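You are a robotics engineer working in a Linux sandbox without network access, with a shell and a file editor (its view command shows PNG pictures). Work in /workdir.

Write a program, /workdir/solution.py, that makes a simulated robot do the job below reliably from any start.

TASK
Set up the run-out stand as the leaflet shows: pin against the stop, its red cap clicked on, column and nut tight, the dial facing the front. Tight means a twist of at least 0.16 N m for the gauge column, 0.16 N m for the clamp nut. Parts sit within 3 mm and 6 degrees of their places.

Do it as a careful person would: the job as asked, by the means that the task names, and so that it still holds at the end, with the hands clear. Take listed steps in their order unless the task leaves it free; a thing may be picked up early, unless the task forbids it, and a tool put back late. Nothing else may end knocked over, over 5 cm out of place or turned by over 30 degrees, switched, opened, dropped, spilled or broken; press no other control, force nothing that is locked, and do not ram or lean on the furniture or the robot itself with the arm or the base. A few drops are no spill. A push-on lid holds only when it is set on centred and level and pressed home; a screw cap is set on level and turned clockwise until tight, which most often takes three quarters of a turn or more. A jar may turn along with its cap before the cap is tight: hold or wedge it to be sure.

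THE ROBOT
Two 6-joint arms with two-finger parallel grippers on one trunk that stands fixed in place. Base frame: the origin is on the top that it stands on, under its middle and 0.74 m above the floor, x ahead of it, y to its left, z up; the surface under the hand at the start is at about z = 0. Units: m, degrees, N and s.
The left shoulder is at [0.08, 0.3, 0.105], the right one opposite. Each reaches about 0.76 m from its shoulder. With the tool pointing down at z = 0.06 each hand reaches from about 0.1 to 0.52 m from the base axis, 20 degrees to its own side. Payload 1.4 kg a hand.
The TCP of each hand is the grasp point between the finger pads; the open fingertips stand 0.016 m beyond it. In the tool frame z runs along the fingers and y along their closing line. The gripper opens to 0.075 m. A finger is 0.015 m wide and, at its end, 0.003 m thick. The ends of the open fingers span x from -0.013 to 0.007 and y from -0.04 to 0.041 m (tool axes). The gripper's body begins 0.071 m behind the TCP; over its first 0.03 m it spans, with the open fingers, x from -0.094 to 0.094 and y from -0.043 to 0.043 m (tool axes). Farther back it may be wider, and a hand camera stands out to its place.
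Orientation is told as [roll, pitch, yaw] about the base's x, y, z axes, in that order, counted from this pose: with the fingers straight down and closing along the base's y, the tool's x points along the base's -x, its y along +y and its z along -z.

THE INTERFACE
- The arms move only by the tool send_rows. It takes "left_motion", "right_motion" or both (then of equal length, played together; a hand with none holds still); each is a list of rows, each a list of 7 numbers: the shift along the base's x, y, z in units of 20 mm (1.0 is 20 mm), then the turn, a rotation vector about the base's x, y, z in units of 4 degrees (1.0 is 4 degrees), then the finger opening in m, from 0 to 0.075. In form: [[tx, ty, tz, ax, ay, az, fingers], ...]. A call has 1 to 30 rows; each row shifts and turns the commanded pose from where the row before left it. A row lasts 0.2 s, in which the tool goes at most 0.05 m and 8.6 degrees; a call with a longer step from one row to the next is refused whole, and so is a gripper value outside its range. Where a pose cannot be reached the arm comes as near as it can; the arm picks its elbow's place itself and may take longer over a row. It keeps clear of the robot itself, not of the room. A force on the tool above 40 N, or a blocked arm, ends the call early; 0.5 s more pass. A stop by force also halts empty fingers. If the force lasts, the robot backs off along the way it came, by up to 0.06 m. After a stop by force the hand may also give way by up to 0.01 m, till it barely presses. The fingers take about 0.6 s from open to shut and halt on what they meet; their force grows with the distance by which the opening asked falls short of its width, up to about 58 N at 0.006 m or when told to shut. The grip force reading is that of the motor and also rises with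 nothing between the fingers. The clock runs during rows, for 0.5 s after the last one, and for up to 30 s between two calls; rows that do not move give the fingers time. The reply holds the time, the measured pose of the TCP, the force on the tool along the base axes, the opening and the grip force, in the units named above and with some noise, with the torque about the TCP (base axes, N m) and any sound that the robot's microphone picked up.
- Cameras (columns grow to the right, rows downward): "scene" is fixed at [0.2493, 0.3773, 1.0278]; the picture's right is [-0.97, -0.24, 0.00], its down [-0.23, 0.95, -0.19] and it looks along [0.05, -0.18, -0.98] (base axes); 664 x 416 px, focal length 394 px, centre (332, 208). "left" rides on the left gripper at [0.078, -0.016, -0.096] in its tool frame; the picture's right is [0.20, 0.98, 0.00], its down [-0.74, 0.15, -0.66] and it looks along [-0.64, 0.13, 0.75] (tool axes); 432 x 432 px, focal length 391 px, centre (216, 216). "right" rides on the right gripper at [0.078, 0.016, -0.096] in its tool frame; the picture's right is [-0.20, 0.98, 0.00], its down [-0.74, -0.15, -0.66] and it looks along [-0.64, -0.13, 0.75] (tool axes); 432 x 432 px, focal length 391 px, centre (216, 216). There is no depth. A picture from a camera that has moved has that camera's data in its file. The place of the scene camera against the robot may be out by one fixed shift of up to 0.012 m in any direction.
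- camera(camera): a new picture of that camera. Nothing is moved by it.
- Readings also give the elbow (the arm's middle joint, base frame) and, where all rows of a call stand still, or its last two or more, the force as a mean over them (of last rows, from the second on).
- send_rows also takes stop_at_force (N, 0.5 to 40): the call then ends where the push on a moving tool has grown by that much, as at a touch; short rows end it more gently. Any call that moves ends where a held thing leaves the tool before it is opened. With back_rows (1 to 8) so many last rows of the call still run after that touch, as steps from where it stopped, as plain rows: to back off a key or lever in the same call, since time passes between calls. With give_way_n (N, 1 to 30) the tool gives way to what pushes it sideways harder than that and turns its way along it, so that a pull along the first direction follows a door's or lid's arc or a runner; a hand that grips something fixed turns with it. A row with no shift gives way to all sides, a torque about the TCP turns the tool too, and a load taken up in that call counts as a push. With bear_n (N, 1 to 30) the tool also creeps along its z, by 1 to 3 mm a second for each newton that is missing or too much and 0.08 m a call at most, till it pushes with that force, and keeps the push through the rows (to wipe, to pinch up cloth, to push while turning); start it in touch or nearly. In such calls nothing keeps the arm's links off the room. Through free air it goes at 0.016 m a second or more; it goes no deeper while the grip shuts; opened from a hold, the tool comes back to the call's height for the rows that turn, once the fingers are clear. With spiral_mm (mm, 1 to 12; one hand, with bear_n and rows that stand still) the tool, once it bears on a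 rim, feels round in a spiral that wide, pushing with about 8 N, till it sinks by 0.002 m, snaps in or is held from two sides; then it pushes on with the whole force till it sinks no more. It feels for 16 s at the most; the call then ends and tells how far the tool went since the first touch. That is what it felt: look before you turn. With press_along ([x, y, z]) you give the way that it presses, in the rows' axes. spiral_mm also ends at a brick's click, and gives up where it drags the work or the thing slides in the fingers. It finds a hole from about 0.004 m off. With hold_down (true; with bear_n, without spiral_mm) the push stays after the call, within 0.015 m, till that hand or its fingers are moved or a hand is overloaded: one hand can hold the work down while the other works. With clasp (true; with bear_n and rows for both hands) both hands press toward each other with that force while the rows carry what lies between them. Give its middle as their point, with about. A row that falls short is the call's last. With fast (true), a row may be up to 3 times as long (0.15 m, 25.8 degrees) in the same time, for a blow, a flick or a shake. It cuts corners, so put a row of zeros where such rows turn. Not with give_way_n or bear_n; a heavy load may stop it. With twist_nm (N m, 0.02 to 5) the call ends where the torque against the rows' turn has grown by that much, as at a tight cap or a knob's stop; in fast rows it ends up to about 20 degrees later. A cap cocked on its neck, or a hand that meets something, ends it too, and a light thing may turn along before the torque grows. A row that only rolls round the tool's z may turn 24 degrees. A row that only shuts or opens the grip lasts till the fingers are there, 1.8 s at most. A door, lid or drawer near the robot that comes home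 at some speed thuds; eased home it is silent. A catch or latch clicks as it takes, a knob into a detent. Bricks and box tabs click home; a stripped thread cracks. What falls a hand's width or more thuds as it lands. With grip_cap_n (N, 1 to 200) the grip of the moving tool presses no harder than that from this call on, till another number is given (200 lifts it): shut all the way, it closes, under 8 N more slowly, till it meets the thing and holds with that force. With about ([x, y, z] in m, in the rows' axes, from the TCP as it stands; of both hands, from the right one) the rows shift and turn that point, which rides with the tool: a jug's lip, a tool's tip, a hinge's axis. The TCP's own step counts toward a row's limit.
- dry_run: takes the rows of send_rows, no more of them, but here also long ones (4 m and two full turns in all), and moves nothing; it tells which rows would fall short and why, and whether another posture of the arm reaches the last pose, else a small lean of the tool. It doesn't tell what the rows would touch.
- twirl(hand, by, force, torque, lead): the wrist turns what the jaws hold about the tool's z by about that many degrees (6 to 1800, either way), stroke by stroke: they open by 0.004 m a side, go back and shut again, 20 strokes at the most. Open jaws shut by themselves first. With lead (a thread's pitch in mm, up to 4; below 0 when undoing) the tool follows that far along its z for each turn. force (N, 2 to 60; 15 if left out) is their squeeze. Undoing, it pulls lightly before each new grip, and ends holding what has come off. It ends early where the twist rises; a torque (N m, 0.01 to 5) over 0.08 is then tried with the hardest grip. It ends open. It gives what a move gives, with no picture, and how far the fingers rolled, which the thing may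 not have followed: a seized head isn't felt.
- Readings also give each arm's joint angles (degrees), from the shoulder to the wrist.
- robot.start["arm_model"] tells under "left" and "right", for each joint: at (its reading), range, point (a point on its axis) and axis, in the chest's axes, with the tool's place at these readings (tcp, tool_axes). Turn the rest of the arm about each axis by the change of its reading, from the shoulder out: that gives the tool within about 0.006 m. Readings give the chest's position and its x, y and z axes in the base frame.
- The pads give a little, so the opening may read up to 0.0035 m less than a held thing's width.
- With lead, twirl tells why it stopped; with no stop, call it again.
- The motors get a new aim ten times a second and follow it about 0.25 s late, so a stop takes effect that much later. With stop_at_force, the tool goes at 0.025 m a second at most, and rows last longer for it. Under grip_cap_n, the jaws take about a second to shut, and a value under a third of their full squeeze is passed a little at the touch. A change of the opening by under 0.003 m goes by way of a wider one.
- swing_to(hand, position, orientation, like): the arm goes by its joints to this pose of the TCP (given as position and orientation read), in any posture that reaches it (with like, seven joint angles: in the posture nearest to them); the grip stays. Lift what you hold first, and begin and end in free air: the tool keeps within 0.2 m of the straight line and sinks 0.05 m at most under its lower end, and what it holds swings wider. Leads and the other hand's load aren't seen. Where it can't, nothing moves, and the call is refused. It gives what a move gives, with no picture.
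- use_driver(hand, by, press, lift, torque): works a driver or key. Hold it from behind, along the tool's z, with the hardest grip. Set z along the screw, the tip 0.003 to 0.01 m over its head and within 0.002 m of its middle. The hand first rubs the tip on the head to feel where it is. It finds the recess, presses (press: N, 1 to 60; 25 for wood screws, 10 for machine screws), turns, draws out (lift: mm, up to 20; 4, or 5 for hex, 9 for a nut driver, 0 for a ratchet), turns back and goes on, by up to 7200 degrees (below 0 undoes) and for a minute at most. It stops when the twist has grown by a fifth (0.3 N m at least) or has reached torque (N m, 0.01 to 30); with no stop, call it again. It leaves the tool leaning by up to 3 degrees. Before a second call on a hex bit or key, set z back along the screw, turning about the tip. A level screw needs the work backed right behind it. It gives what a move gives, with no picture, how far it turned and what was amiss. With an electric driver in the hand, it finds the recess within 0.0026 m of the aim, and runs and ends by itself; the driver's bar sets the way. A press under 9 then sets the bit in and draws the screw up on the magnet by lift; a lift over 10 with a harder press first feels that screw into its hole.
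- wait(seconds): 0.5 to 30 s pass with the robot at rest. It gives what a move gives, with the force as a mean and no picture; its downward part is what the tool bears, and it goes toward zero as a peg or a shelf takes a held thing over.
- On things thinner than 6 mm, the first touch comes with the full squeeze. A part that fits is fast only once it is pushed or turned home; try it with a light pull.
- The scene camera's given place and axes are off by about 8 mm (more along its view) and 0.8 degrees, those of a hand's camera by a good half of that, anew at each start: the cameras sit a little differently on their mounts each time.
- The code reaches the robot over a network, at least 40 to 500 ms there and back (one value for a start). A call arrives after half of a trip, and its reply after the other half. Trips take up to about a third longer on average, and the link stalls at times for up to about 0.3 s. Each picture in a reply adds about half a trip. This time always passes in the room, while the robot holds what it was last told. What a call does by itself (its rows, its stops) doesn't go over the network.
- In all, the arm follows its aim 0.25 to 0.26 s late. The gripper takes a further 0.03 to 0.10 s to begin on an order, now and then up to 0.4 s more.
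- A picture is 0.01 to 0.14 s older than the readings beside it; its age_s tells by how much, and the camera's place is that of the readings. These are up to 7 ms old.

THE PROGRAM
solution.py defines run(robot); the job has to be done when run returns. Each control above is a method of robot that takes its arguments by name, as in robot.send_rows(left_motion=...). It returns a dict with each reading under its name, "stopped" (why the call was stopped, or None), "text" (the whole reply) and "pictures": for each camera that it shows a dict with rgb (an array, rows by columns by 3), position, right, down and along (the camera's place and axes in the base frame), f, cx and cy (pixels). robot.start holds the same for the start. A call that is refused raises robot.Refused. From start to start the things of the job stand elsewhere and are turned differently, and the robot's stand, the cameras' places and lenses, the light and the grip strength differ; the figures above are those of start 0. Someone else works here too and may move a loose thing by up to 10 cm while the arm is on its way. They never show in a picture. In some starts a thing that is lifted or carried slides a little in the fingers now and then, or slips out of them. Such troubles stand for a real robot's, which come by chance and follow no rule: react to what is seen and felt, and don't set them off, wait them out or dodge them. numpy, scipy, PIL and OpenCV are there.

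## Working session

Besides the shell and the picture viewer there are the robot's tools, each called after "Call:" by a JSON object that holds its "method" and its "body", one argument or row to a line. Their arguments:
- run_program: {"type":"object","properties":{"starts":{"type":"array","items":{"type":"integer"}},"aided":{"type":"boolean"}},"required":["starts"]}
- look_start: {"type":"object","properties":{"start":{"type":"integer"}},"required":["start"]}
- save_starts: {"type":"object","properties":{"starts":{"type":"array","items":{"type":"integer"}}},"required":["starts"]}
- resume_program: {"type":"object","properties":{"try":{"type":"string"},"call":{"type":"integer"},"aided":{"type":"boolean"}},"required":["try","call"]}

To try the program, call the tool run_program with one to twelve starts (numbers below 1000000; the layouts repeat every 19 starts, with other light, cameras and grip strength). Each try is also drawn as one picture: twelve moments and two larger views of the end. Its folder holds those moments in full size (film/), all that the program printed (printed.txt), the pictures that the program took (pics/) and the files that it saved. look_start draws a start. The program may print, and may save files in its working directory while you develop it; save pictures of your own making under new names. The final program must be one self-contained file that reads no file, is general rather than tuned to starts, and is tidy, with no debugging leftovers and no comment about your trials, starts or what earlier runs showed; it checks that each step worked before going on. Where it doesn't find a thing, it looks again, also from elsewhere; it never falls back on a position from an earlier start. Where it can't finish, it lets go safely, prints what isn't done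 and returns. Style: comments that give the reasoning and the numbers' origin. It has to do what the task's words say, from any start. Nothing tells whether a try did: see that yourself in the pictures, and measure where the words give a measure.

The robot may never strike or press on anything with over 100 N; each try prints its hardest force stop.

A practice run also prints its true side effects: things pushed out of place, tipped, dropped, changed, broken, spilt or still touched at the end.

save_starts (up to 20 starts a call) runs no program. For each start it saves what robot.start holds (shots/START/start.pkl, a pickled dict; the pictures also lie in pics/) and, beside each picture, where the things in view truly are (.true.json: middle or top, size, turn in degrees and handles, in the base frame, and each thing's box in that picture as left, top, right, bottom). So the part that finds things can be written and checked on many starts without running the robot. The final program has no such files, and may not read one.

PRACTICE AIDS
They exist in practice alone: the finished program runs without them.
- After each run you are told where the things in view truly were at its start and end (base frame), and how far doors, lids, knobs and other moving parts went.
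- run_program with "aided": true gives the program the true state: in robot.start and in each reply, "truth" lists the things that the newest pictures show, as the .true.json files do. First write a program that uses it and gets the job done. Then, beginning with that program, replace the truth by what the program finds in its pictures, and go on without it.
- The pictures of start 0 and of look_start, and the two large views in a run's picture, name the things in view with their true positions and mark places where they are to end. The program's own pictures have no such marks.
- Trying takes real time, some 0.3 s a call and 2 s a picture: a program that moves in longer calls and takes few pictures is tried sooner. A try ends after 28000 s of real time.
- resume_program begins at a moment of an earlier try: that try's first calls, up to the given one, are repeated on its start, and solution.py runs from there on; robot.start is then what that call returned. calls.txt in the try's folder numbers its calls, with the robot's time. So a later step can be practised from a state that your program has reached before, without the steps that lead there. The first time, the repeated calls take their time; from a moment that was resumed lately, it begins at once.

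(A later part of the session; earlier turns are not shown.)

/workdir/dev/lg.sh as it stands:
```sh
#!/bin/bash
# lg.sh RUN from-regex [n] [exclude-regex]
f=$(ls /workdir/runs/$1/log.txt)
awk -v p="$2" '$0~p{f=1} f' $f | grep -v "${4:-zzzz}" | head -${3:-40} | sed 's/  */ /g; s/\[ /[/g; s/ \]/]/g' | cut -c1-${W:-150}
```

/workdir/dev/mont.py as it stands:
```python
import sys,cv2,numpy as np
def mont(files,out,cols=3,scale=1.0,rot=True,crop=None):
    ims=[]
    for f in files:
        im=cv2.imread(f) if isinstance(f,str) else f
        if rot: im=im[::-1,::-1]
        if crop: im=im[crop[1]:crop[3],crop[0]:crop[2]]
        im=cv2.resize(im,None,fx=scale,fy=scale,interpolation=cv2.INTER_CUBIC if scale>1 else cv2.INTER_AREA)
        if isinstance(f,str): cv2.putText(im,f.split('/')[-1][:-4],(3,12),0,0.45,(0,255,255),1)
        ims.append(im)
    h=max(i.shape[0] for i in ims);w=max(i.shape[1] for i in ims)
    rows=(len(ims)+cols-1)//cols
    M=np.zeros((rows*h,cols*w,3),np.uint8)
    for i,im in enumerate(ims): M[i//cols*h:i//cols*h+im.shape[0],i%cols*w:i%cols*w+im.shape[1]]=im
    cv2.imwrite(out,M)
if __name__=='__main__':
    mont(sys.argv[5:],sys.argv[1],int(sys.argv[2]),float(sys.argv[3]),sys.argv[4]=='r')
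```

```bash
cd /workdir && python dev/mont.py tmp/m.png 3 0.6 6 runs/022_start3/d069* runs/022_start3/d070* runs/022_start3/d072* runs/022_start3/d075* runs/022_start3/d079* runs/022_start3/d083*
```

```text
(no output)
```

View /workdir/tmp/m.png

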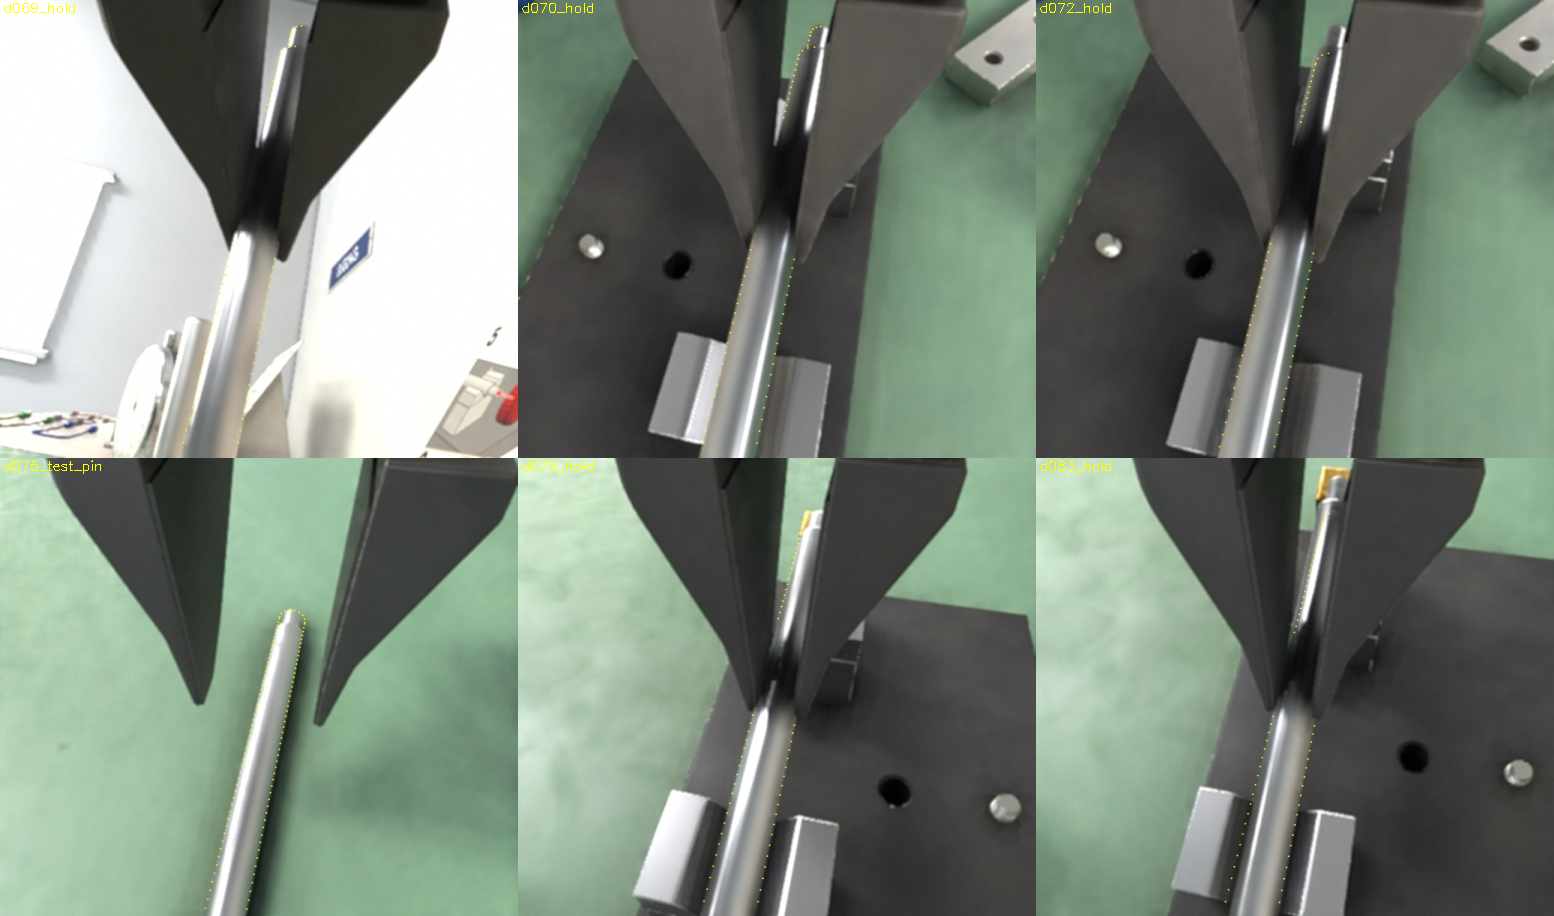

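```bash
cd /workdir && for s in 2 6 7 8 10 11; do grep -E "STEP|hold" runs/022_start$s/log.txt | grep -B1 -A1 SLID | grep -v '^--' | sed -E 's/^\[ *[0-9]+\] *//; s/ +/ /g' | cut -c1-130 | head -24; echo; done | head -120
```

```text
hold score 0.76 len 73 [-0.44 0.28 -0.43 -0.09 0.15 -0.05] tilt 1.4 z 130.6 [(1, 131)] 83
hold score 0.78 len 73 [-0. -0.04 -1.54 0.06 0.01 -0.16] SLID tilt 88.6 z 80.8 [(87, 80)] 84
hold score 0.86 len 74 [-0.01 -0.01 -0.08 -0.01 -0.04 0.04] tilt 89.3 z 70.8 [(88, 69)] 86
STEP 4 red cap t=454
hold score 0.81 len 58 [ 0.86 0.37 -2. 0.37 1.25 -0.61] SLID tilt 1.8 z 25.5 [(0, 23)] 93
hold score 0.81 len 59 [ 0.16 -0.02 -0.01 -0.09 -0.01 0.12] tilt 89.3 z 59.2 [(89, 57)] 94
STEP 6 height sleeve t=734
hold score 0.85 len 94 [ 0.62 0.35 -2.56 0.44 0.94 -0.1 ] SLID tilt 1.4 z 42.4 [(0, 40)] 113
hold score 0.84 len 94 [ 0.16 -0. 0.07 -0.2 -1.15 0.04] tilt 0.7 z 149.8 [(1, 151)] 114

STEP 2 end stop t=322
hold score 0.87 len 87 [ 0.3 0.04 -2.36 -0.54 -1.32 0.1 ] SLID tilt 2.5 z 46.7 [(0, 45)] 63
hold score 0.85 len 88 [ 0.18 0. -0.03 0.15 -0.15 -0.29] tilt 0.4 z 64.6 [(2, 65)] 64
hold score 0.79 len 91 [ 1.13 0.17 0.88 -0.02 -0.33 0.09] tilt 89.2 z 77.1 [(89, 78)] 73
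hold score 0.80 len 89 [ 1.5 0.05 0.22 0.01 -0.38 0.06] SLID tilt 90.2 z 70.0 [(90, 70)] 75
STEP 4 red cap t=434
hold score 0.79 len 60 [ 0.88 0.45 -4.07 -0.22 -0.68 -0.04] SLID tilt 1.7 z 25.8 [(1, 23)] 82
hold score 0.68 len 60 [-0.03 -0.24 0.11 0.25 -0.03 -0.14] tilt 89.5 z 57.8 [(91, 57)] 83
hold score 0.77 len 93 [-0.19 0.65 -1.65 0.09 0.59 -0.08] tilt 1.0 z 40.1 [(0, 39)] 98
hold score 0.84 len 94 [ 0.8 0.43 -2.94 0.01 0.85 -0.04] SLID tilt 0.8 z 153.0 [(1, 153)] 99
hold score 0.85 len 94 [-0.03 0.02 0.09 0.02 -0.07 -0.01] tilt 0.6 z 144.0 [(2, 144)] 101
hold score 0.78 len 58 [ 0.65 0.07 0.69 -0.04 1.31 0.02] tilt 0.6 z 72.1 [(1, 58)] 120
hold score 0.81 len 63 [ 3.05 0.05 5.76 0.24 2.78 -0.09] SLID tilt 0.9 z 70.7 [(1, 61)] 121
hold score 0.81 len 65 [ 0.14 0.02 0.2 0.19 1.34 -0.08] tilt 1.8 z 73.6 [(1, 64)] 123
hold score 0.81 len 65 [ 0.22 -0.09 0.23 -0.13 3.51 0.05] tilt 0.7 z 74.0 [(1, 65)] 145
hold score 0.86 len 58 [ 1.86 -0.09 3.32 -0.49 0.71 0.2 ] SLID tilt 2.8 z 69.3 [(1, 64)] 147
hold score 0.83 len 65 [-0.06 -0.05 -0. 0.15 1.6 -0.07] tilt 0.9 z 73.4 [(1, 68)] 149
STEP 10 dial gauge the dial gauge does not sit right t=1553
hold score 0.82 len 207 [-0.99 -0.03 0.03 1.4 0.31 0.03] SLID tilt 2.6 z 170.9 [(2, 171)] 245
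hold score 0.83 len 208 [-0.03 0.01 0.02 0.04 -0.02 -0.04] tilt 0.9 z 172.8 [(1, 173)] 246

hold score 0.83 len 84 [-0.45 0.31 -1.31 -0.42 -0.17 -0.14] tilt 1.0 z 44.3 [(0, 45)] 61
hold score 0.89 len 92 [ 0.74 0.15 -2.47 -0.31 -0.75 -0.11] SLID tilt 0.9 z 65.5 [(1, 66)] 62
hold score 0.88 len 93 [ 0.09 0.03 -0.08 -0.15 -0.17 -0.1 ] tilt 1.1 z 56.4 [(0, 56)] 64
hold score 0.70 len 105 [0.56 0.24 0.14 0.13 0.06 0.42] tilt 89.6 z 78.1 [(90, 80)] 71
hold score 0.80 len 105 [ 1.29 0.15 -0.8 0.03 0.37 0.17] SLID tilt 88.9 z 69.8 [(89, 70)] 73
hold score 0.77 len 106 [-0.07 -0.02 -0.04 0. -0.11 -0. ] tilt 89.4 z 68.9 [(90, 70)] 75
STEP 4 red cap t=547
hold score 0.87 len 61 [ 1.59 0.46 -3.13 -0.28 -0.33 -0. ] SLID tilt 0.6 z 23.2 [(0, 20)] 80
hold score 0.73 len 62 [ 0.07 -0.02 -0.17 0.39 0.13 -0.26] tilt 89.0 z 59.6 [(90, 60)] 81
STEP 6 height sleeve t=865
hold score 0.85 len 96 [ 1.01 0.39 -2.44 0.13 0.41 -0.04] SLID tilt 0.6 z 39.7 [(0, 36)] 104
hold score 0.85 len 96 [-0.04 0.01 0.04 -0.08 0.01 0.03] tilt 0.1 z 152.7 [(1, 153)] 105
hold score 0.52 len 171 [ 0.75 0.43 0.24 -1.2 0.51 -1.6 ] tilt 0.3 z 169.7 [(4, 171)] 154
hold score 0.63 len 169 [ 1.1 0.06 -0.68 0.02 3.23 -0.01] SLID tilt 3.4 z 163.7 [(8, 164)] 158
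hold score 0.62 len 168 [ 0.07 -0.01 -0.04 -0.74 0.66 0.95] tilt 1.2 z 162.5 [(8, 164)] 162
hold score 0.48 len 150 [-1.81 -0.24 -1.3 -0.5 -1.67 0.47] tilt 1.9 z 119.1 [(26, 122)] 212
hold score 0.54 len 178 [-2.92 0.14 -1.37 0.19 16.1 -0.4 ] SLID tilt 17.8 z 121.9 [(29, 123)] 214
STEP 10 dial gauge the dial gauge has turned in the fingers t=1648
hold score 0.57 len 194 [ 0.05 -0.24 0.16 1.77 2.26 -0.79] tilt 5.1 z 160.1 [(15, 161)] 222
hold score 0.66 len 196 [ 1.03 -0.03 -0.28 -0.07 8.4 -0.16] SLID tilt 6.3 z 161.1 [(12, 163)] 226
hold score 0.62 len 196 [ 0.06 -0.04 -0.02 0.13 -0.28 -0.91] tilt 2.0 z 158.9 [(12, 161)] 229

STEP 2 end stop t=300
hold score 0.82 len 97 [ 1.14 -0.03 -2.1 0.14 -3. -0.1 ] SLID tilt 2.8 z 44.3 [(1, 43)] 63
hold score 0.82 len 88 [ 0.15 0.1 -0.2 0.21 0.03 -0.23] tilt 0.8 z 64.6 [(3, 65)] 64
STEP 4 red cap t=392
hold score 0.86 len 70 [ 1.43 0.37 -2.09 0.28 0.61 -0.1 ] SLID tilt 0.6 z 24.4 [(0, 22)] 80
hold score 0.84 len 72 [ 0.02 0.05 0.06 0.21 -0.58 -0.04] tilt 0.9 z 67.5 [(1, 69)] 81
STEP 5 gauge column t=531
hold score 0.59 len 140 [ 2.08 0.01 7.93 -0.27 -2.47 -0. ] SLID tilt 3.1 z 49.3 [(0, 48)] 104
hold score 0.74 len 141 [-0.94 -0.04 -1.17 0.34 1.72 0.01] tilt 1.8 z 87.6 [(2, 87)] 105
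STEP 6 height sleeve t=730
hold score 0.84 len 100 [ 2.01 0.5 -3.19 0.62 1.02 -0.09] SLID tilt 1.5 z 41.3 [(0, 37)] 116
hold score 0.88 len 101 [ 0.04 0.01 0.03 -0.2 -0.03 0.04] tilt 0.5 z 151.9 [(1, 153)] 117
hold score 0.70 len 59 [ 0.47 0.06 0.55 -0.23 -2.81 0.08] tilt 3.0 z 106.2 [(1, 110)] 125
hold score 0.90 len 58 [-1.88 0.1 -3.13 -0.02 0.56 0.01] SLID tilt 3.9 z 86.6 [(3, 86)] 126
hold score 0.89 len 58 [-0.02 0.04 0.01 -0.01 -0.08 0. ] tilt 0.5 z 73.2 [(2, 73)] 128
STEP 10 dial gauge the dial gauge does not sit right t=1239
hold score 0.53 len 159 [ 3.34 0.61 -0.8 0.34 1.74 1.51] SLID tilt 2.2 z 171.9 [(1, 176)] 198
hold score 0.52 len 156 [-1.92 -0.1 -2.04 0.76 0.49 1.23] tilt 1.5 z 175.2 [(2, 177)] 199
hold score 0.34 len 156 [ 2.39 -0.29 2.79 0.09 -0.75 -0.17] tilt 3.9 z 169.5 [(2, 155)] 280
hold score 0.37 len 148 [ 8. -0.03 10.65 -0.07 -6.32 0.18] SLID tilt 4.7 z 163.0 [(2, 159)] 281
hold score 0.49 len 149 [ 2.95 0.11 3.19 -0.07 -0.51 0.19] tilt 0.5 z 159.5 [(7, 160)] 285
hold score 0.56 len 157 [ 5.38 0.03 4.15 -0.41 7.93 -0.12] SLID tilt 8.6 z 162.7 [(8, 164)] 289
hold score 0.59 len 157 [ 0.15 0.04 0.09 -0. -0.07 -0.02] tilt 0.1 z 164.0 [(1, 166)] 293
STEP 10 dial gauge the dial gauge does not sit right t=1579

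STEP 1 vee block the vee block is not where it was t=324
hold score 0.72 len 152 [ 1.85 -0.1 -1.41 -0.27 0.48 -0.37] SLID tilt 0.2 z 33.8 [(0, 43), (0, 34)] 65
hold score 0.74 len 152 [ 0.19 -0.26 -0.09 0.58 0.01 0.06] tilt 0.4 z 65.5 [(0, 43), (0, 66)] 66
STEP 2 end stop t=463
hold score 0.73 len 91 [ 2.03 0.06 -2.38 0.81 -1.31 -0.02] SLID tilt 2.2 z 45.1 [(0, 42)] 77
hold score 0.88 len 98 [ 0.61 0.07 -0.92 -0.31 0.44 0.02] SLID tilt 0.7 z 68.1 [(2, 68)] 78
hold score 0.89 len 98 [ 0.04 -0.02 -0.14 -0.03 0.05 0.12] tilt 0.6 z 57.8 [(0, 57)] 80
hold score 0.80 len 100 [ 1.89 -0.24 -0.15 -0.17 0.42 -0.54] tilt 0.4 z 130.9 [(1, 130)] 86
hold score 0.75 len 100 [ 2.37 -0.19 -0.69 0.02 1.05 -0.11] SLID tilt 89.1 z 80.1 [(90, 82)] 87
hold score 0.70 len 100 [ 0.27 -0.08 0.09 0.13 0.42 0.21] tilt 90.1 z 69.7 [(91, 71)] 89
STEP 6 height sleeve t=846
hold score 0.85 len 101 [ 2.83 -0.3 -1.1 -0.19 2.28 0.2 ] SLID tilt 2.4 z 39.6 [(0, 39)] 119
hold score 0.85 len 100 [ 0.1 -0.1 -0.12 -0.24 0.25 0.2 ] tilt 1.2 z 150.8 [(2, 152)] 120
STEP 9 clamp nut t=1061
hold score 0.80 len 83 [-1.35 0.21 0.54 -0.15 2.05 0.04] SLID tilt 1.9 z 23.5 [(1, 23)] 163
hold score 0.76 len 81 [ 0.34 -0.17 0.39 0.16 -2.35 -0.04] tilt 2.2 z 135.1 [(1, 135)] 164
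sight holder score 0.87 len 71 [-0.71 -0.28 0.23 -0.07 -0.15 -0.23] 170
hold score 0.71 len 210 [ 0.53 0.07 -1.69 -0.21 0.28 -0.21] SLID tilt 1.0 z 115.2 [(0, 112)] 172
hold score 0.74 len 210 [ 0.08 0.03 -0.16 -0.08 -0.15 -0.03] tilt 1.0 z 171.6 [(0, 172)] 173

hold score 0.84 len 67 [-0.15 0.09 -0.6 -0.52 -1.25 0.19] tilt 1.4 z 47.2 [(0, 48)] 66
hold score 0.88 len 69 [ 0.57 -0.04 -1.36 -0.41 -1.63 -0.02] SLID tilt 0.6 z 68.1 [(1, 68)] 67
hold score 0.89 len 56 [ 0.01 -0.08 -0.06 -0.23 -0.03 0.03] tilt 0.3 z 57.6 [(1, 57)] 69
sight holder score 0.75 len 80 [-1.88 0.05 -2.15 0.38 0.53 -0.03] 73
hold score 0.82 len 63 [ 3.06 0.22 0.45 -0.1 -2.2 0.04] SLID tilt 1.8 z 134.3 [(1, 134)] 75
hold score 0.84 len 67 [ 0.84 0.02 -1.44 0.14 4.46 -0.47] SLID tilt 93.3 z 82.8 [(91, 83)] 76
hold score 0.90 len 52 [ 0.09 -0.07 0.23 0.01 0.87 0.03] tilt 90.3 z 71.3 [(88, 71)] 78
STEP 4 red cap t=384
hold score 0.89 len 86 [ 1.4 0.29 -3.47 -0.4 -0.41 -0.01] SLID tilt 0.6 z 23.9 [(0, 22)] 87
hold score 0.89 len 85 [-0.1 -0.07 0.01 0.07 -0.12 -0. ] tilt 0.4 z 68.0 [(1, 70)] 88
STEP 6 height sleeve t=664
hold score 0.86 len 96 [ 1.73 0.32 -3.77 0.02 0.29 -0. ] SLID tilt 0.6 z 40.0 [(0, 37)] 110
hold score 0.87 len 97 [ 0.11 0. -0.03 -0.13 -0.6 0.02] tilt 0.2 z 151.4 [(0, 152)] 111
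```

```bash
cd /workdir && cat src/d_view.py
```

```text
# ---------------------------------------------------------------- pictures

# pose: in the camera's frame; score: the share of the visible edge that was found;
# length: the weight of that visible edge; H, b: the normal equations of a further nudge.
Match = namedtuple('Match', 'pose score length H b')


def sample(image, pixels):
    return cv2.remap(image, pixels.astype(np.float32), None, cv2.INTER_LINEAR)


def doubled(normals):
    """Directions by their doubled angles, so that light-to-dark and dark-to-light agree."""
    return np.c_[normals[:, 0] ** 2 - normals[:, 1] ** 2, 2 * normals[:, 0] * normals[:, 1]]


def agreement(field, pixels, normals, weights):
    """How well a field of edge directions fits an outline, for each row of places of its points."""
    return sample(field, pixels).reshape(len(pixels), -1) @ (doubled(normals) * weights[:, None]).ravel() / weights.sum()


class View:
    """One picture; that of a hand camera comes with the joint readings and the opening."""
    RAIL_ROW = 380      # below this row the gripper's own rail fills a hand camera's picture
    FAINT = 0.04        # an edge of this contrast per pixel counts half

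    def __init__(self, picture, q=None, gap=None):
        self.picture, self.q, self.gap, self.rgb = picture, q, gap, picture['rgb']
        self.f, self.centre = float(picture['f']), np.array([picture['cx'], picture['cy']], np.float32) - 0.5
        self.size = np.array([self.rgb.shape[1], self.rgb.shape[0] if q is None else self.RAIL_ROW])
        self.tone = cv2.GaussianBlur(self.rgb.astype(np.float32), (0, 0), 0.7)
        self.hand, self.blind, self.claimed = Shape(), np.zeros(self.rgb.shape[:2], np.uint8), None
        # The field holds each pixel's edge direction, as a doubled angle.
        gx, gy = (self._contrast(cv2.Sobel(self.tone, -1, *d) / 8) for d in ((1, 0), (0, 1)))
        xx, yy, xy = (gx * gx).sum(2), (gy * gy).sum(2), (gx * gy).sum(2)
        faint = (self.FAINT * (self.tone.mean(2) + 25)) ** 2
        self.field = (np.dstack([xx - yy, 2 * xy]) / (xx + yy + faint)[..., None]).astype(np.float32)
        self.field[self.size[1]:], self.blind[self.size[1]:] = 0, 1

    @staticmethod
    def _contrast(change):
        """Brightness and colour changes side by side; colour counts double, as shadows have none."""
        grey = change.mean(-1, keepdims=True)
        return np.concatenate([grey, (change - grey) * (2 / 3 ** 0.5)], -1)

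    def pixels(self, points):
        return self.f * points[..., :2] / points[..., 2:] + self.centre

    def shows(self, point, radius=0.0):
        """Whether any of a ball lies within the picture's frame."""
        return point[2] > 0.02 and (abs(self.pixels(point) - self.size / 2) < self.size / 2 + self.f * radius / point[2]).all()

    def rays(self, pixels):
        return np.concatenate([(pixels - self.centre) / self.f, np.ones(pixels.shape[:-1] + (1,))], -1)

    def cover(self, shape, pose):
        """A mask of the pixels that a shape's solids fill."""
        mask = np.zeros(self.rgb.shape[:2], np.uint8)
        for corners in shape.corners:
            points = apply(pose, corners)
            near, far = points[points[:, 2] < 0.02], points[points[:, 2] >= 0.02]
            if len(far):        # what reaches behind the camera is cut off just before it
                share = (0.02 - near[:, None, 2:]) / (far[:, 2:] - near[:, None, 2:])
                points = np.r_[far, (near[:, None] + share * (far - near[:, None])).reshape(-1, 3)]
                cv2.fillConvexPoly(mask, cv2.convexHull(self.pixels(points).round().astype(np.int32)), 1)
        return mask

    def set_hand(self, mount):
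        """From now on the fingers hide things, and their own outline is no evidence."""
        self.hand = Shape().join(fingers(self.gap), inv(mount))
        mask = self.cover(self.hand, np.eye(4))
        self.field[cv2.morphologyEx(mask, cv2.MORPH_GRADIENT, np.ones((7, 7))) > 0] = 0
        self.blind |= mask

    def without(self, traces):
        """A copy in which edges at the given points, with the given normals, are spoken for."""
        view = copy.copy(self)
        view.claimed = np.zeros_like(self.field)
        for points, normals in traces:
            reach = normals[:, ::-1] * [1, -1] * (0.002 * self.f / points[:, 2:])
            for a, b, direction in zip(self.pixels(points) - reach, self.pixels(points) + reach, doubled(normals)):
                cv2.line(view.claimed, a.round().astype(int), b.round().astype(int), direction.tolist(), 5)
        view.field = self.field * ((view.claimed * self.field).sum(2) <= 0.7 * np.linalg.norm(self.field, axis=2))[..., None]
        return view

    def colours(self):
        """Each pixel's colour, by ratios that hold in any light; the 8 keeps the grain of dark pixels out."""
        r, g, b = self.tone.transpose(2, 0, 1) + 8
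        return np.select([r > 1.7 * g, (b > 1.25 * g) & (b > 1.6 * r), (np.minimum(r, g) > 1.5 * b) & (r > 0.85 * g),
                          g - np.maximum(r, (r + b) / 2) > 0.04 * (r + g + b)], [RED, BLUE, BRASS, MAT], GREY)

    @staticmethod
    def silhouette(shape, pose):
        """The edges of a shape that face the camera: points on them, their normals in the picture, their weights."""
        points, tangents, weights = shape.outline(inv(pose)[:3, 3])
        seen, along = apply(pose, points), tangents @ pose[:3, :3].T
        along = along[:, :2] - seen[:, :2] / seen[:, 2:] * along[:, 2:]
        length = np.linalg.norm(along, axis=1)
        ok = (seen[:, 2] > 0.02) & (length > 0.2)
        return points[ok], along[ok, ::-1] * [1, -1] / length[ok, None], weights[ok] * np.minimum(1, length[ok])

    def trace(self, shape, pose, others=None):
        """The part of a silhouette that is in the picture and not hidden."""
        whole = self.silhouette(shape, pose)
        seen = apply(pose, whole[0])
        uv = self.pixels(seen)
        ok = (uv > 3).all(1) & (uv < self.size - 4).all(1)
        for screen, margin in (self.hand, 1.2 * MM), (others, 0.3 * MM):
            if screen is not None and len(screen.solids):
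                ok[ok] = ~screen.hides(seen[ok], np.zeros(3), margin)
        return tuple(a[ok] for a in whole)

    def _motion(self, pose, points):
        """The pixels of a shape's points, and how they move with a nudge (n x 2 x 6)."""
        seen = apply(pose, points)
        g = np.concatenate([np.tile(np.eye(2), (len(seen), 1, 1)), -seen[:, :2, None] / seen[:, 2:, None]], 2)
        g = g * (self.f / seen[:, 2:, None]) @ pose[:3, :3]
        return self.pixels(seen), np.concatenate([g, np.cross(points[:, None], g)], 2)

    def _edges_near(self, uv, normals, reach):
        """The three strongest edges across each point: their offsets in pixels and their strength."""
        steps = np.arange(-reach - 1, reach + 1.1, 0.5)
        tone = 0
        for aside in (-1.5, 0, 1.5):
            where = (uv + aside * normals[:, ::-1] * [1, -1])[:, None] + steps[:, None] * normals[:, None]
            tone = tone + cv2.remap(self.tone, where.astype(np.float32), None, cv2.INTER_LINEAR,
                                    borderMode=cv2.BORDER_REPLICATE) / 3
        slope = np.linalg.norm(self._contrast(tone[:, 2:] - tone[:, :-2]), axis=2)
        a, b, c = slope[:, :-2], slope[:, 1:-1], slope[:, 2:]
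        peak = np.where((b >= a) & (b > c), b / (tone[:, 2:-2].mean(2) + 25), 0)
        where = steps[2:-2] + 0.25 * (a - c) / np.minimum(a - 2 * b + c, -1e-6)
        best = np.argsort(-peak, 1)[:, :3]
        peak, where = np.take_along_axis(peak, best, 1), np.take_along_axis(where, best, 1)
        return np.where(peak > 0, where, 99.0), peak ** 2 / (peak ** 2 + self.FAINT ** 2)

    def pull(self, pose, trace, reach):
        """How the edges within reach (pixels) pull on a traced shape."""
        points, normals, weights = trace
        uv, motion = self._motion(pose, points)
        where, strength = self._edges_near(uv, normals, np.ceil(reach))
        if self.claimed is not None:        # another thing's edge may hide this one, but doesn't speak for it
            taken = (sample(self.claimed, uv[None])[0] * doubled(normals)).sum(1) > 0.7
            strength, weights = strength * ~taken[:, None], weights * np.where(taken, 0.4, 1)
        like = strength * np.exp(-0.5 * (where / (0.45 * reach)) ** 2)
        share = like / (like.sum(1, keepdims=True) + 0.1)       # the 0.1 stands for "none of these"
        J = np.einsum('ni,nij->nj', normals, motion)
        found = (strength * np.exp(-0.5 * (where / 1.2) ** 2)).max(1)
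        H, b = (J.T * (share.sum(1) * weights)) @ J, J.T @ ((share * where).sum(1) * weights)
        # Glints and blur make a body look up to 0.3 mm larger or smaller, which must not pass for its distance.
        away = np.r_[apply(pose, points).mean(0) @ pose[:3, :3], 0, 0, 0]
        size = np.sqrt(((J @ away) ** 2).mean()) * np.linalg.norm(away) / self.f
        away *= 0.3 * MM / max(size, 0.002)
        lean = H @ away / (1 + away @ H @ away)
        return Match(pose, found @ weights / weights.sum(), weights.sum(), H - np.outer(lean, H @ away), b - lean * (away @ b))

    def apart(self, shape, A, B):
        """How far the edges of a shape at one pose look from those at another, in metres across the line of sight."""
        points, normals, _ = self.silhouette(shape, B)
        a, b = apply(A, points), apply(B, points)
        return np.percentile(abs(((self.pixels(a) - self.pixels(b)) * normals).sum(1)) * b[:, 2] / self.f, 90)

    def _starts(self, pose, trace, covariance, count):
        """The best places for a trace on a grid over the three widest directions of doubt."""
        points, normals, weights = (a[::1 + len(a) // 200] for a in trace)
        uv, motion = self._motion(pose, points)
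        root = np.linalg.cholesky(covariance)
        across = np.einsum('ni,nij->nj', normals, motion) @ root
        power, directions = np.linalg.eigh(across.T @ across / len(uv))
        sigmas = np.sqrt(np.maximum(power[-3:], 1e-9))      # pixels that one standard deviation moves the edge
        halves = np.minimum((2.7 * sigmas / 1.2).round(), [6, 15, 22]).astype(int)
        grid = np.stack(np.meshgrid(*(np.arange(-n, n + 1) * 2.7 / max(n, 1) for n in halves)), -1).reshape(-1, 3)
        grid = grid[(grid ** 2).sum(1) < 3 ** 2]
        steps = grid @ (root @ directions[:, -3:]).T
        field = cv2.GaussianBlur(self.field, (0, 0), max(1.0, 1.5 * sigmas[2] / 22))
        scores = agreement(field, uv + np.tensordot(steps, motion, (1, 2)), normals, weights) - 0.004 * (grid ** 2).sum(1)
        starts = []
        while len(starts) < count and scores.max() > -1:
            best = scores.argmax()
            starts.append(nudge(pose, steps[best]))
            scores[np.linalg.norm((grid - grid[best]) * sigmas, axis=1) < 3] = -2
        return starts

    def match(self, shape, expected, covariance, others=None, tries=3):
        """Fit a shape that is expected at a pose; None if too little of it is in view."""
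        trace = self.trace(shape, expected, others)
        if len(trace[0]) < 12:
            return None
        weight, best, best_value = np.linalg.inv(covariance), None, -np.inf
        for pose in self._starts(expected, trace, covariance, tries):
            for reaches in ((5, 4, 3), (3, 2, 2, 2)):
                trace = self.trace(shape, pose, others)
                if len(trace[0]) < 12:
                    break
                for reach in reaches:
                    fit = self.pull(pose, trace, reach)
                    pose = nudge(pose, np.linalg.solve(fit.H + weight, fit.b + weight @ offset(pose, expected)))
            else:
                fit, away = self.pull(pose, trace, 2), offset(expected, pose)
                value = fit.score - 0.003 * away @ weight @ away
                if value > best_value:
                    best, best_value = fit, value
        return best
```

```bash
cd /workdir && for s in 7 8; do W=170 dev/lg.sh 022_start$s 'STEP 10' 48 'slide|KEYS|plate '; echo; done
```

```text
[1759] STEP 10 dial gauge t=1424
[1759] plan dial gauge direct 1.6
[1763] pick dial gauge [0. -2. 72.5] [180. 50. -90.] [14. 40. 48. 71. 45. 60.]
[1764] sight holder score 0.69 len 63 [-0.54 -0.48 -0.04 0.05 0.05 -0.07] 151
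[1765] sight dial gauge score 0.77 len 171 [0.68 0.21 0.14 0.24 0.02 -0.01] 152
[1769] gripped 0.0551 51.7 [0.38 -0.69 0.03 -0.16 -0.13 0.09]
[1773] hold score 0.74 len 172 [0.09 0.22 -0.26 0.74 1.06 -1.06] tilt 2.4 z 112.6 [(1, 113)] 153
[1782] hold score 0.52 len 171 [0.75 0.43 0.24 -1.2 0.51 -1.6] tilt 0.3 z 169.7 [(4, 171)] 154
[1783] plate score 0.62 len 147 [0.76 -0.5 -0.88 -0.51 -0.04 -0.6] 155
[1783] plate score 0.62 len 147 [0.76 -0.5 -0.88 -0.51 -0.04 -0.6] 156
[1783] seat gauge arm score 0.65 len 64 off 1.8 [0.83 -0.06 0.31 1.24 0.88 1.09] 157
[1783] miss [-0.6 -4.05 -6.13 -0.11 0.62 -2.84] aside 1.8
[1790] hold score 0.63 len 169 [1.1 0.06 -0.68 0.02 3.23 -0.01] SLID tilt 3.4 z 163.7 [(8, 164)] 158
[1791] plate score 0.61 len 119 [-1.24 -0.46 -0.95 -0.38 0.1 -0.71] 159
[1792] plate score 0.61 len 119 [-1.24 -0.46 -0.95 -0.38 0.1 -0.71] 160
[1793] seat gauge arm score 0.72 len 58 off 1.7 [0.67 0.08 0.37 1.93 0.21 0.43] 161
[1793] miss [2.68 -2.72 -0.33 -2.81 -1.32 1.88] aside 1.0
[1799] hold score 0.62 len 168 [0.07 -0.01 -0.04 -0.74 0.66 0.95] tilt 1.2 z 162.5 [(8, 164)] 162
[1800] plate score 0.54 len 137 [0.12 -0.79 -1.09 -0.54 -0.1 -0.51] 163
[1801] plate score 0.54 len 137 [0.12 -0.79 -1.09 -0.54 -0.1 -0.51] 164
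[1802] seat gauge arm score 0.60 len 60 off 1.3 [0.59 -0.06 -0.07 0.76 0.86 0.81] 165
[1802] miss [-0.86 -2.11 0.91 -1.03 0.59 -0.01] aside 1.4
[1808] hold score 0.63 len 170 [0.09 0.01 -0.05 -0.24 0.47 0.12] tilt 1.2 z 163.6 [(9, 165)] 166
[1809] plate score 0.54 len 126 [-0.46 -1.29 -1.43 -0.59 -0.19 -0.26] 167
[1810] plate score 0.54 len 126 [-0.46 -1.29 -1.43 -0.59 -0.19 -0.26] 168
[1810] seat gauge arm score 0.59 len 54 off 1.2 [0.57 -0.06 -0.01 0.57 1.15 0.68] 169
[1810] miss [0.13 0.29 -0.53 0.77 -0.37 -0.13] aside 1.4
[1816] slide level 41.6 short 41.3 [-1.5 0.6 0.] [-0.2 -0.2 0.] [-0.1 -0.1 -1.6]
[1816] slide level 39.6 short 38.7 [-1.6 1. 0.] [-0.2 -0.4 -0.] [0.2 -0.2 -0.5]
[1818] slide level 37.6 short 37.2 [-1.2 -0.4 0.] [0.1 -0.3 -0.] [0.1 -0.4 1.9]
[1820] slide level 35.6 short 37.0 [0.3 -0.4 -0.] [0.3 0.1 -0.1] [0.1 -0.2 2.4]
[1822] slide level 33.6 short 36.4 [0.9 -2.1 -0.] [0.4 0.4 0.2] [-0.5 1. 4.1]
[1824] slide push 5 short 36.4 [1.5 -1.1 -0.] [0.2 0.2 0.1] [-1.4 -0.7 0.3]
[1826] slide push 10 short 35.4 [1.2 0. -0.] [0. 0.2 -0.1] [1.4 -0.8 4.]
[1828] slide push 10 short 35.1 [0.9 -0.3 -0.] [0. 0.3 -0.1] [2.1 0.1 6.3]
[1831] slide push 15 short 34.2 [1. 0.4 -0.] [-0. 0.1 -0.2] [-1.4 0. 9.7]
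[1832] hold score 0.63 len 168 [0.07 0.04 -0.08 -0.19 1.14 -0.02] tilt 1.3 z 153.0 [(9, 156)] 170
[1832] insert dial gauge 0 short 33.9 False
[1838] hold score 0.62 len 171 [-0.03 0.01 -0.11 0.18 -0.15 -0.11] tilt 0.8 z 165.7 [(9, 167)] 171
[1839] plate score 0.54 len 126 [-0.07 -0.86 -1.13 -0.57 -0.02 -0.5] 172
[1840] plate score 0.54 len 126 [-0.07 -0.86 -1.13 -0.57 -0.02 -0.5] 173
[1841] seat gauge arm score 0.61 len 37 off 3.0 [-0.56 -0.11 -1.92 -1.88 -0.34 -0.75] 174
[1841] miss [1.55 1.66 -2.41 0.75 -0.1 -0.21] aside -1.2
[1847] hold score 0.59 len 169 [0.09 0.02 -0.09 -0.14 1.29 -0.03] tilt 2.0 z 162.6 [(8, 164)] 175
[1848] plate score 0.53 len 139 [-0.61 -0.53 -0.98 -0.35 0.2 -0.55] 176
[1849] plate score 0.53 len 139 [-0.61 -0.53 -0.98 -0.35 0.2 -0.55] 177
[1850] seat gauge arm score 0.63 len 64 off 2.0 [0.56 -0.01 -0.26 1.83 0.48 0.38] 178
[1850] miss [-1.74 -3.38 0.72 -1.6 -0.83 -0.5] aside 1.0

[1567] STEP 10 dial gauge t=1094
[1567] plan dial gauge direct 1.9
[1570] pick dial gauge [0. 0. 75.] [180. 40. -0.] [-0. 33. 56. 56. -19. -24.]
[1571] sight holder score 0.66 len 48 [-1.06 -0.45 -1.39 0.15 0.24 -0.06] 148
[1571] sight dial gauge score 0.66 len 139 [0.48 0.71 -0.62 0.18 0.21 -0.23] 149
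[1575] gripped 0.0195 56.0 [-0.44 0.91 -0.84 -0.02 0.27 -0.1]
[1578] hold score 0.56 len 162 [-1.73 -0.04 -1.62 0.16 1.6 0.16] tilt 0.9 z 114.2 [(0, 115)] 150
[1587] hold score 0.57 len 161 [-1.72 -0.13 -1.6 -0.36 0.27 -0.36] tilt 0.3 z 172.4 [(0, 174)] 151
[1587] plate score 0.73 len 108 [0.89 -0.95 -1.99 -0.71 0.13 0.38] 152
[1588] plate score 0.73 len 108 [0.89 -0.95 -1.99 -0.71 0.13 0.38] 153
[1588] seat gauge arm score 0.86 len 14 off 0.7 [-0.06 0.37 -0.17 0.9 -0.12 0.18] 154
[1588] miss [-0.6 -1.5 -10.04 0.32 0.67 -0.44] aside 0.0
[1592] hold score 0.58 len 162 [-1.73 -0.11 -1.62 -0.31 1.36 -0.34] tilt 1.7 z 162.6 [(1, 164)] 155
[1593] plate score 0.72 len 156 [0.24 -3.89 -1.46 -2.16 -1.1 0.26] 156
[1593] plate score 0.72 len 156 [0.24 -3.89 -1.46 -2.16 -1.1 0.26] 157
[1593] seat gauge arm score 0.85 len 59 off 2.8 [0.02 0.05 -1.32 3.09 0.19 -0.43] 158
[1594] miss [4.45 1.73 1.05 1.43 0.39 -0.38] aside -0.2
[1598] hold score 0.57 len 161 [-1.71 -0.12 -1.62 -0.41 0.05 -0.21] tilt 2.5 z 163.7 [(2, 165)] 159
[1598] plate score 0.73 len 139 [0.66 -3.45 -1.61 -2.11 -1.04 0.02] 160
[1599] plate score 0.73 len 139 [0.66 -3.45 -1.61 -2.11 -1.04 0.02] 161
[1599] seat gauge arm score 0.83 len 41 off 2.8 [0.01 0.16 -1.23 2.61 0.08 0.27] 162
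[1599] miss [-2.55 -0.76 -0.3 -0.85 1.23 0.21] aside 0.2
[1602] hold score 0.57 len 162 [-1.72 -0.12 -1.67 -0.38 0.9 -0.31] tilt 3.1 z 164.0 [(3, 165)] 163
[1602] plate score 0.64 len 153 [1.21 -4.29 -1.23 -1.7 -0.87 -0.56] 164
[1603] plate score 0.64 len 153 [1.21 -4.29 -1.23 -1.7 -0.87 -0.56] 165
[1603] seat gauge arm score 0.81 len 51 off 2.6 [-0.17 1.16 -1.26 2.5 0.22 0.21] 166
[1603] miss [0.59 2.02 -0.46 -0.17 -1.11 -0.54] aside 0.0
[1608] hold score 0.57 len 162 [-1.72 -0.11 -1.63 -0.34 0.72 -0.32] tilt 2.1 z 163.2 [(2, 165)] 167
[1608] plate score 0.74 len 145 [0.54 -4.13 -1.45 -2.21 -1.14 0.28] 168
[1608] plate score 0.74 len 145 [0.54 -4.13 -1.45 -2.21 -1.14 0.28] 169
[1608] seat gauge arm score 0.83 len 48 off 2.9 [-0.01 -0.17 -1.31 2.76 0.34 0.14] 170
[1608] miss [1.01 -2.47 0.42 0.35 0.33 0.51] aside 0.2
[1611] slide level 41.9 short 41.4 [-1.3 0.7 0.1] [-0.2 -0.4 0.] [1. -0.6 -1.]
[1612] slide level 39.9 short 39.1 [-1.1 0.3 0.] [0. -0.2 -0.2] [0.1 0. -0.4]
[1613] slide level 37.9 short 37.5 [-1.4 0. 0.1] [-0.1 -0.3 -0.2] [0.3 -0.5 -0.2]
[1613] slide level 35.9 short 36.1 [-1.6 0.4 0.1] [-0.1 -0.2 -0.2] [0.4 -0.4 -1.4]
[1614] slide level 33.9 short 33.8 [-1.6 1. 0.1] [-0. -0.1 -0.3] [0.1 -1. -0.7]
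[1615] slide level 28.9 short 29.4 [-1.4 0.9 0.1] [-0.2 -0.2 -0.1] [1. -1.4 -0.9]
[1616] slide level 23.9 short 23.3 [-1.6 0.5 0.1] [-0.1 -0.2 0.] [0.1 -0.5 -0.8]
[1617] slide level 18.9 short 19.2 [-1. 0.2 0.] [-0.1 -0.2 -0.1] [1. -0.3 -0.6]
[1618] slide level 13.9 short 13.8 [-0.5 0.3 0.] [0. 0.1 -0.2] [1. -0.9 0.3]
[1620] slide level 8.9 short 10.2 [0.1 -0. -0.] [0. 0.2 0.] [-0.4 -0.2 1.9]
[1622] slide level 3.9 short 7.4 [1.9 0.3 -0.1] [-0. 0.7 -0.] [-1.8 1. 7.4]
[1624] slide push 5 short 8.2 [1.8 0.3 -0.1] [-0.1 0.4 -0.1] [0.1 0.2 0.]
[1626] slide push 10 short 7.5 [0.6 -0. -0.] [-0. 0.1 0.] [0.8 0.8 1.6]
[1628] slide push 15 short 6.5 [-0.7 -0.6 0.] [0.1 -0.1 0.] [1.1 1. 6.8]
[1629] hold score 0.58 len 129 [-1.62 -0.16 -1.67 -0.4 -0.89 0.01] tilt 2.3 z 126.2 [(2, 129)] 171
[1629] insert dial gauge 0 short 6.6 False
```

```bash
cd /workdir && python dev/mont.py tmp/m.png 3 0.72 6 runs/022_start7/d153* runs/022_start7/d158* runs/022_start7/d166* runs/022_start8/d150* runs/022_start8/d159* runs/022_start8/d161*
```

```text
(no output)
```

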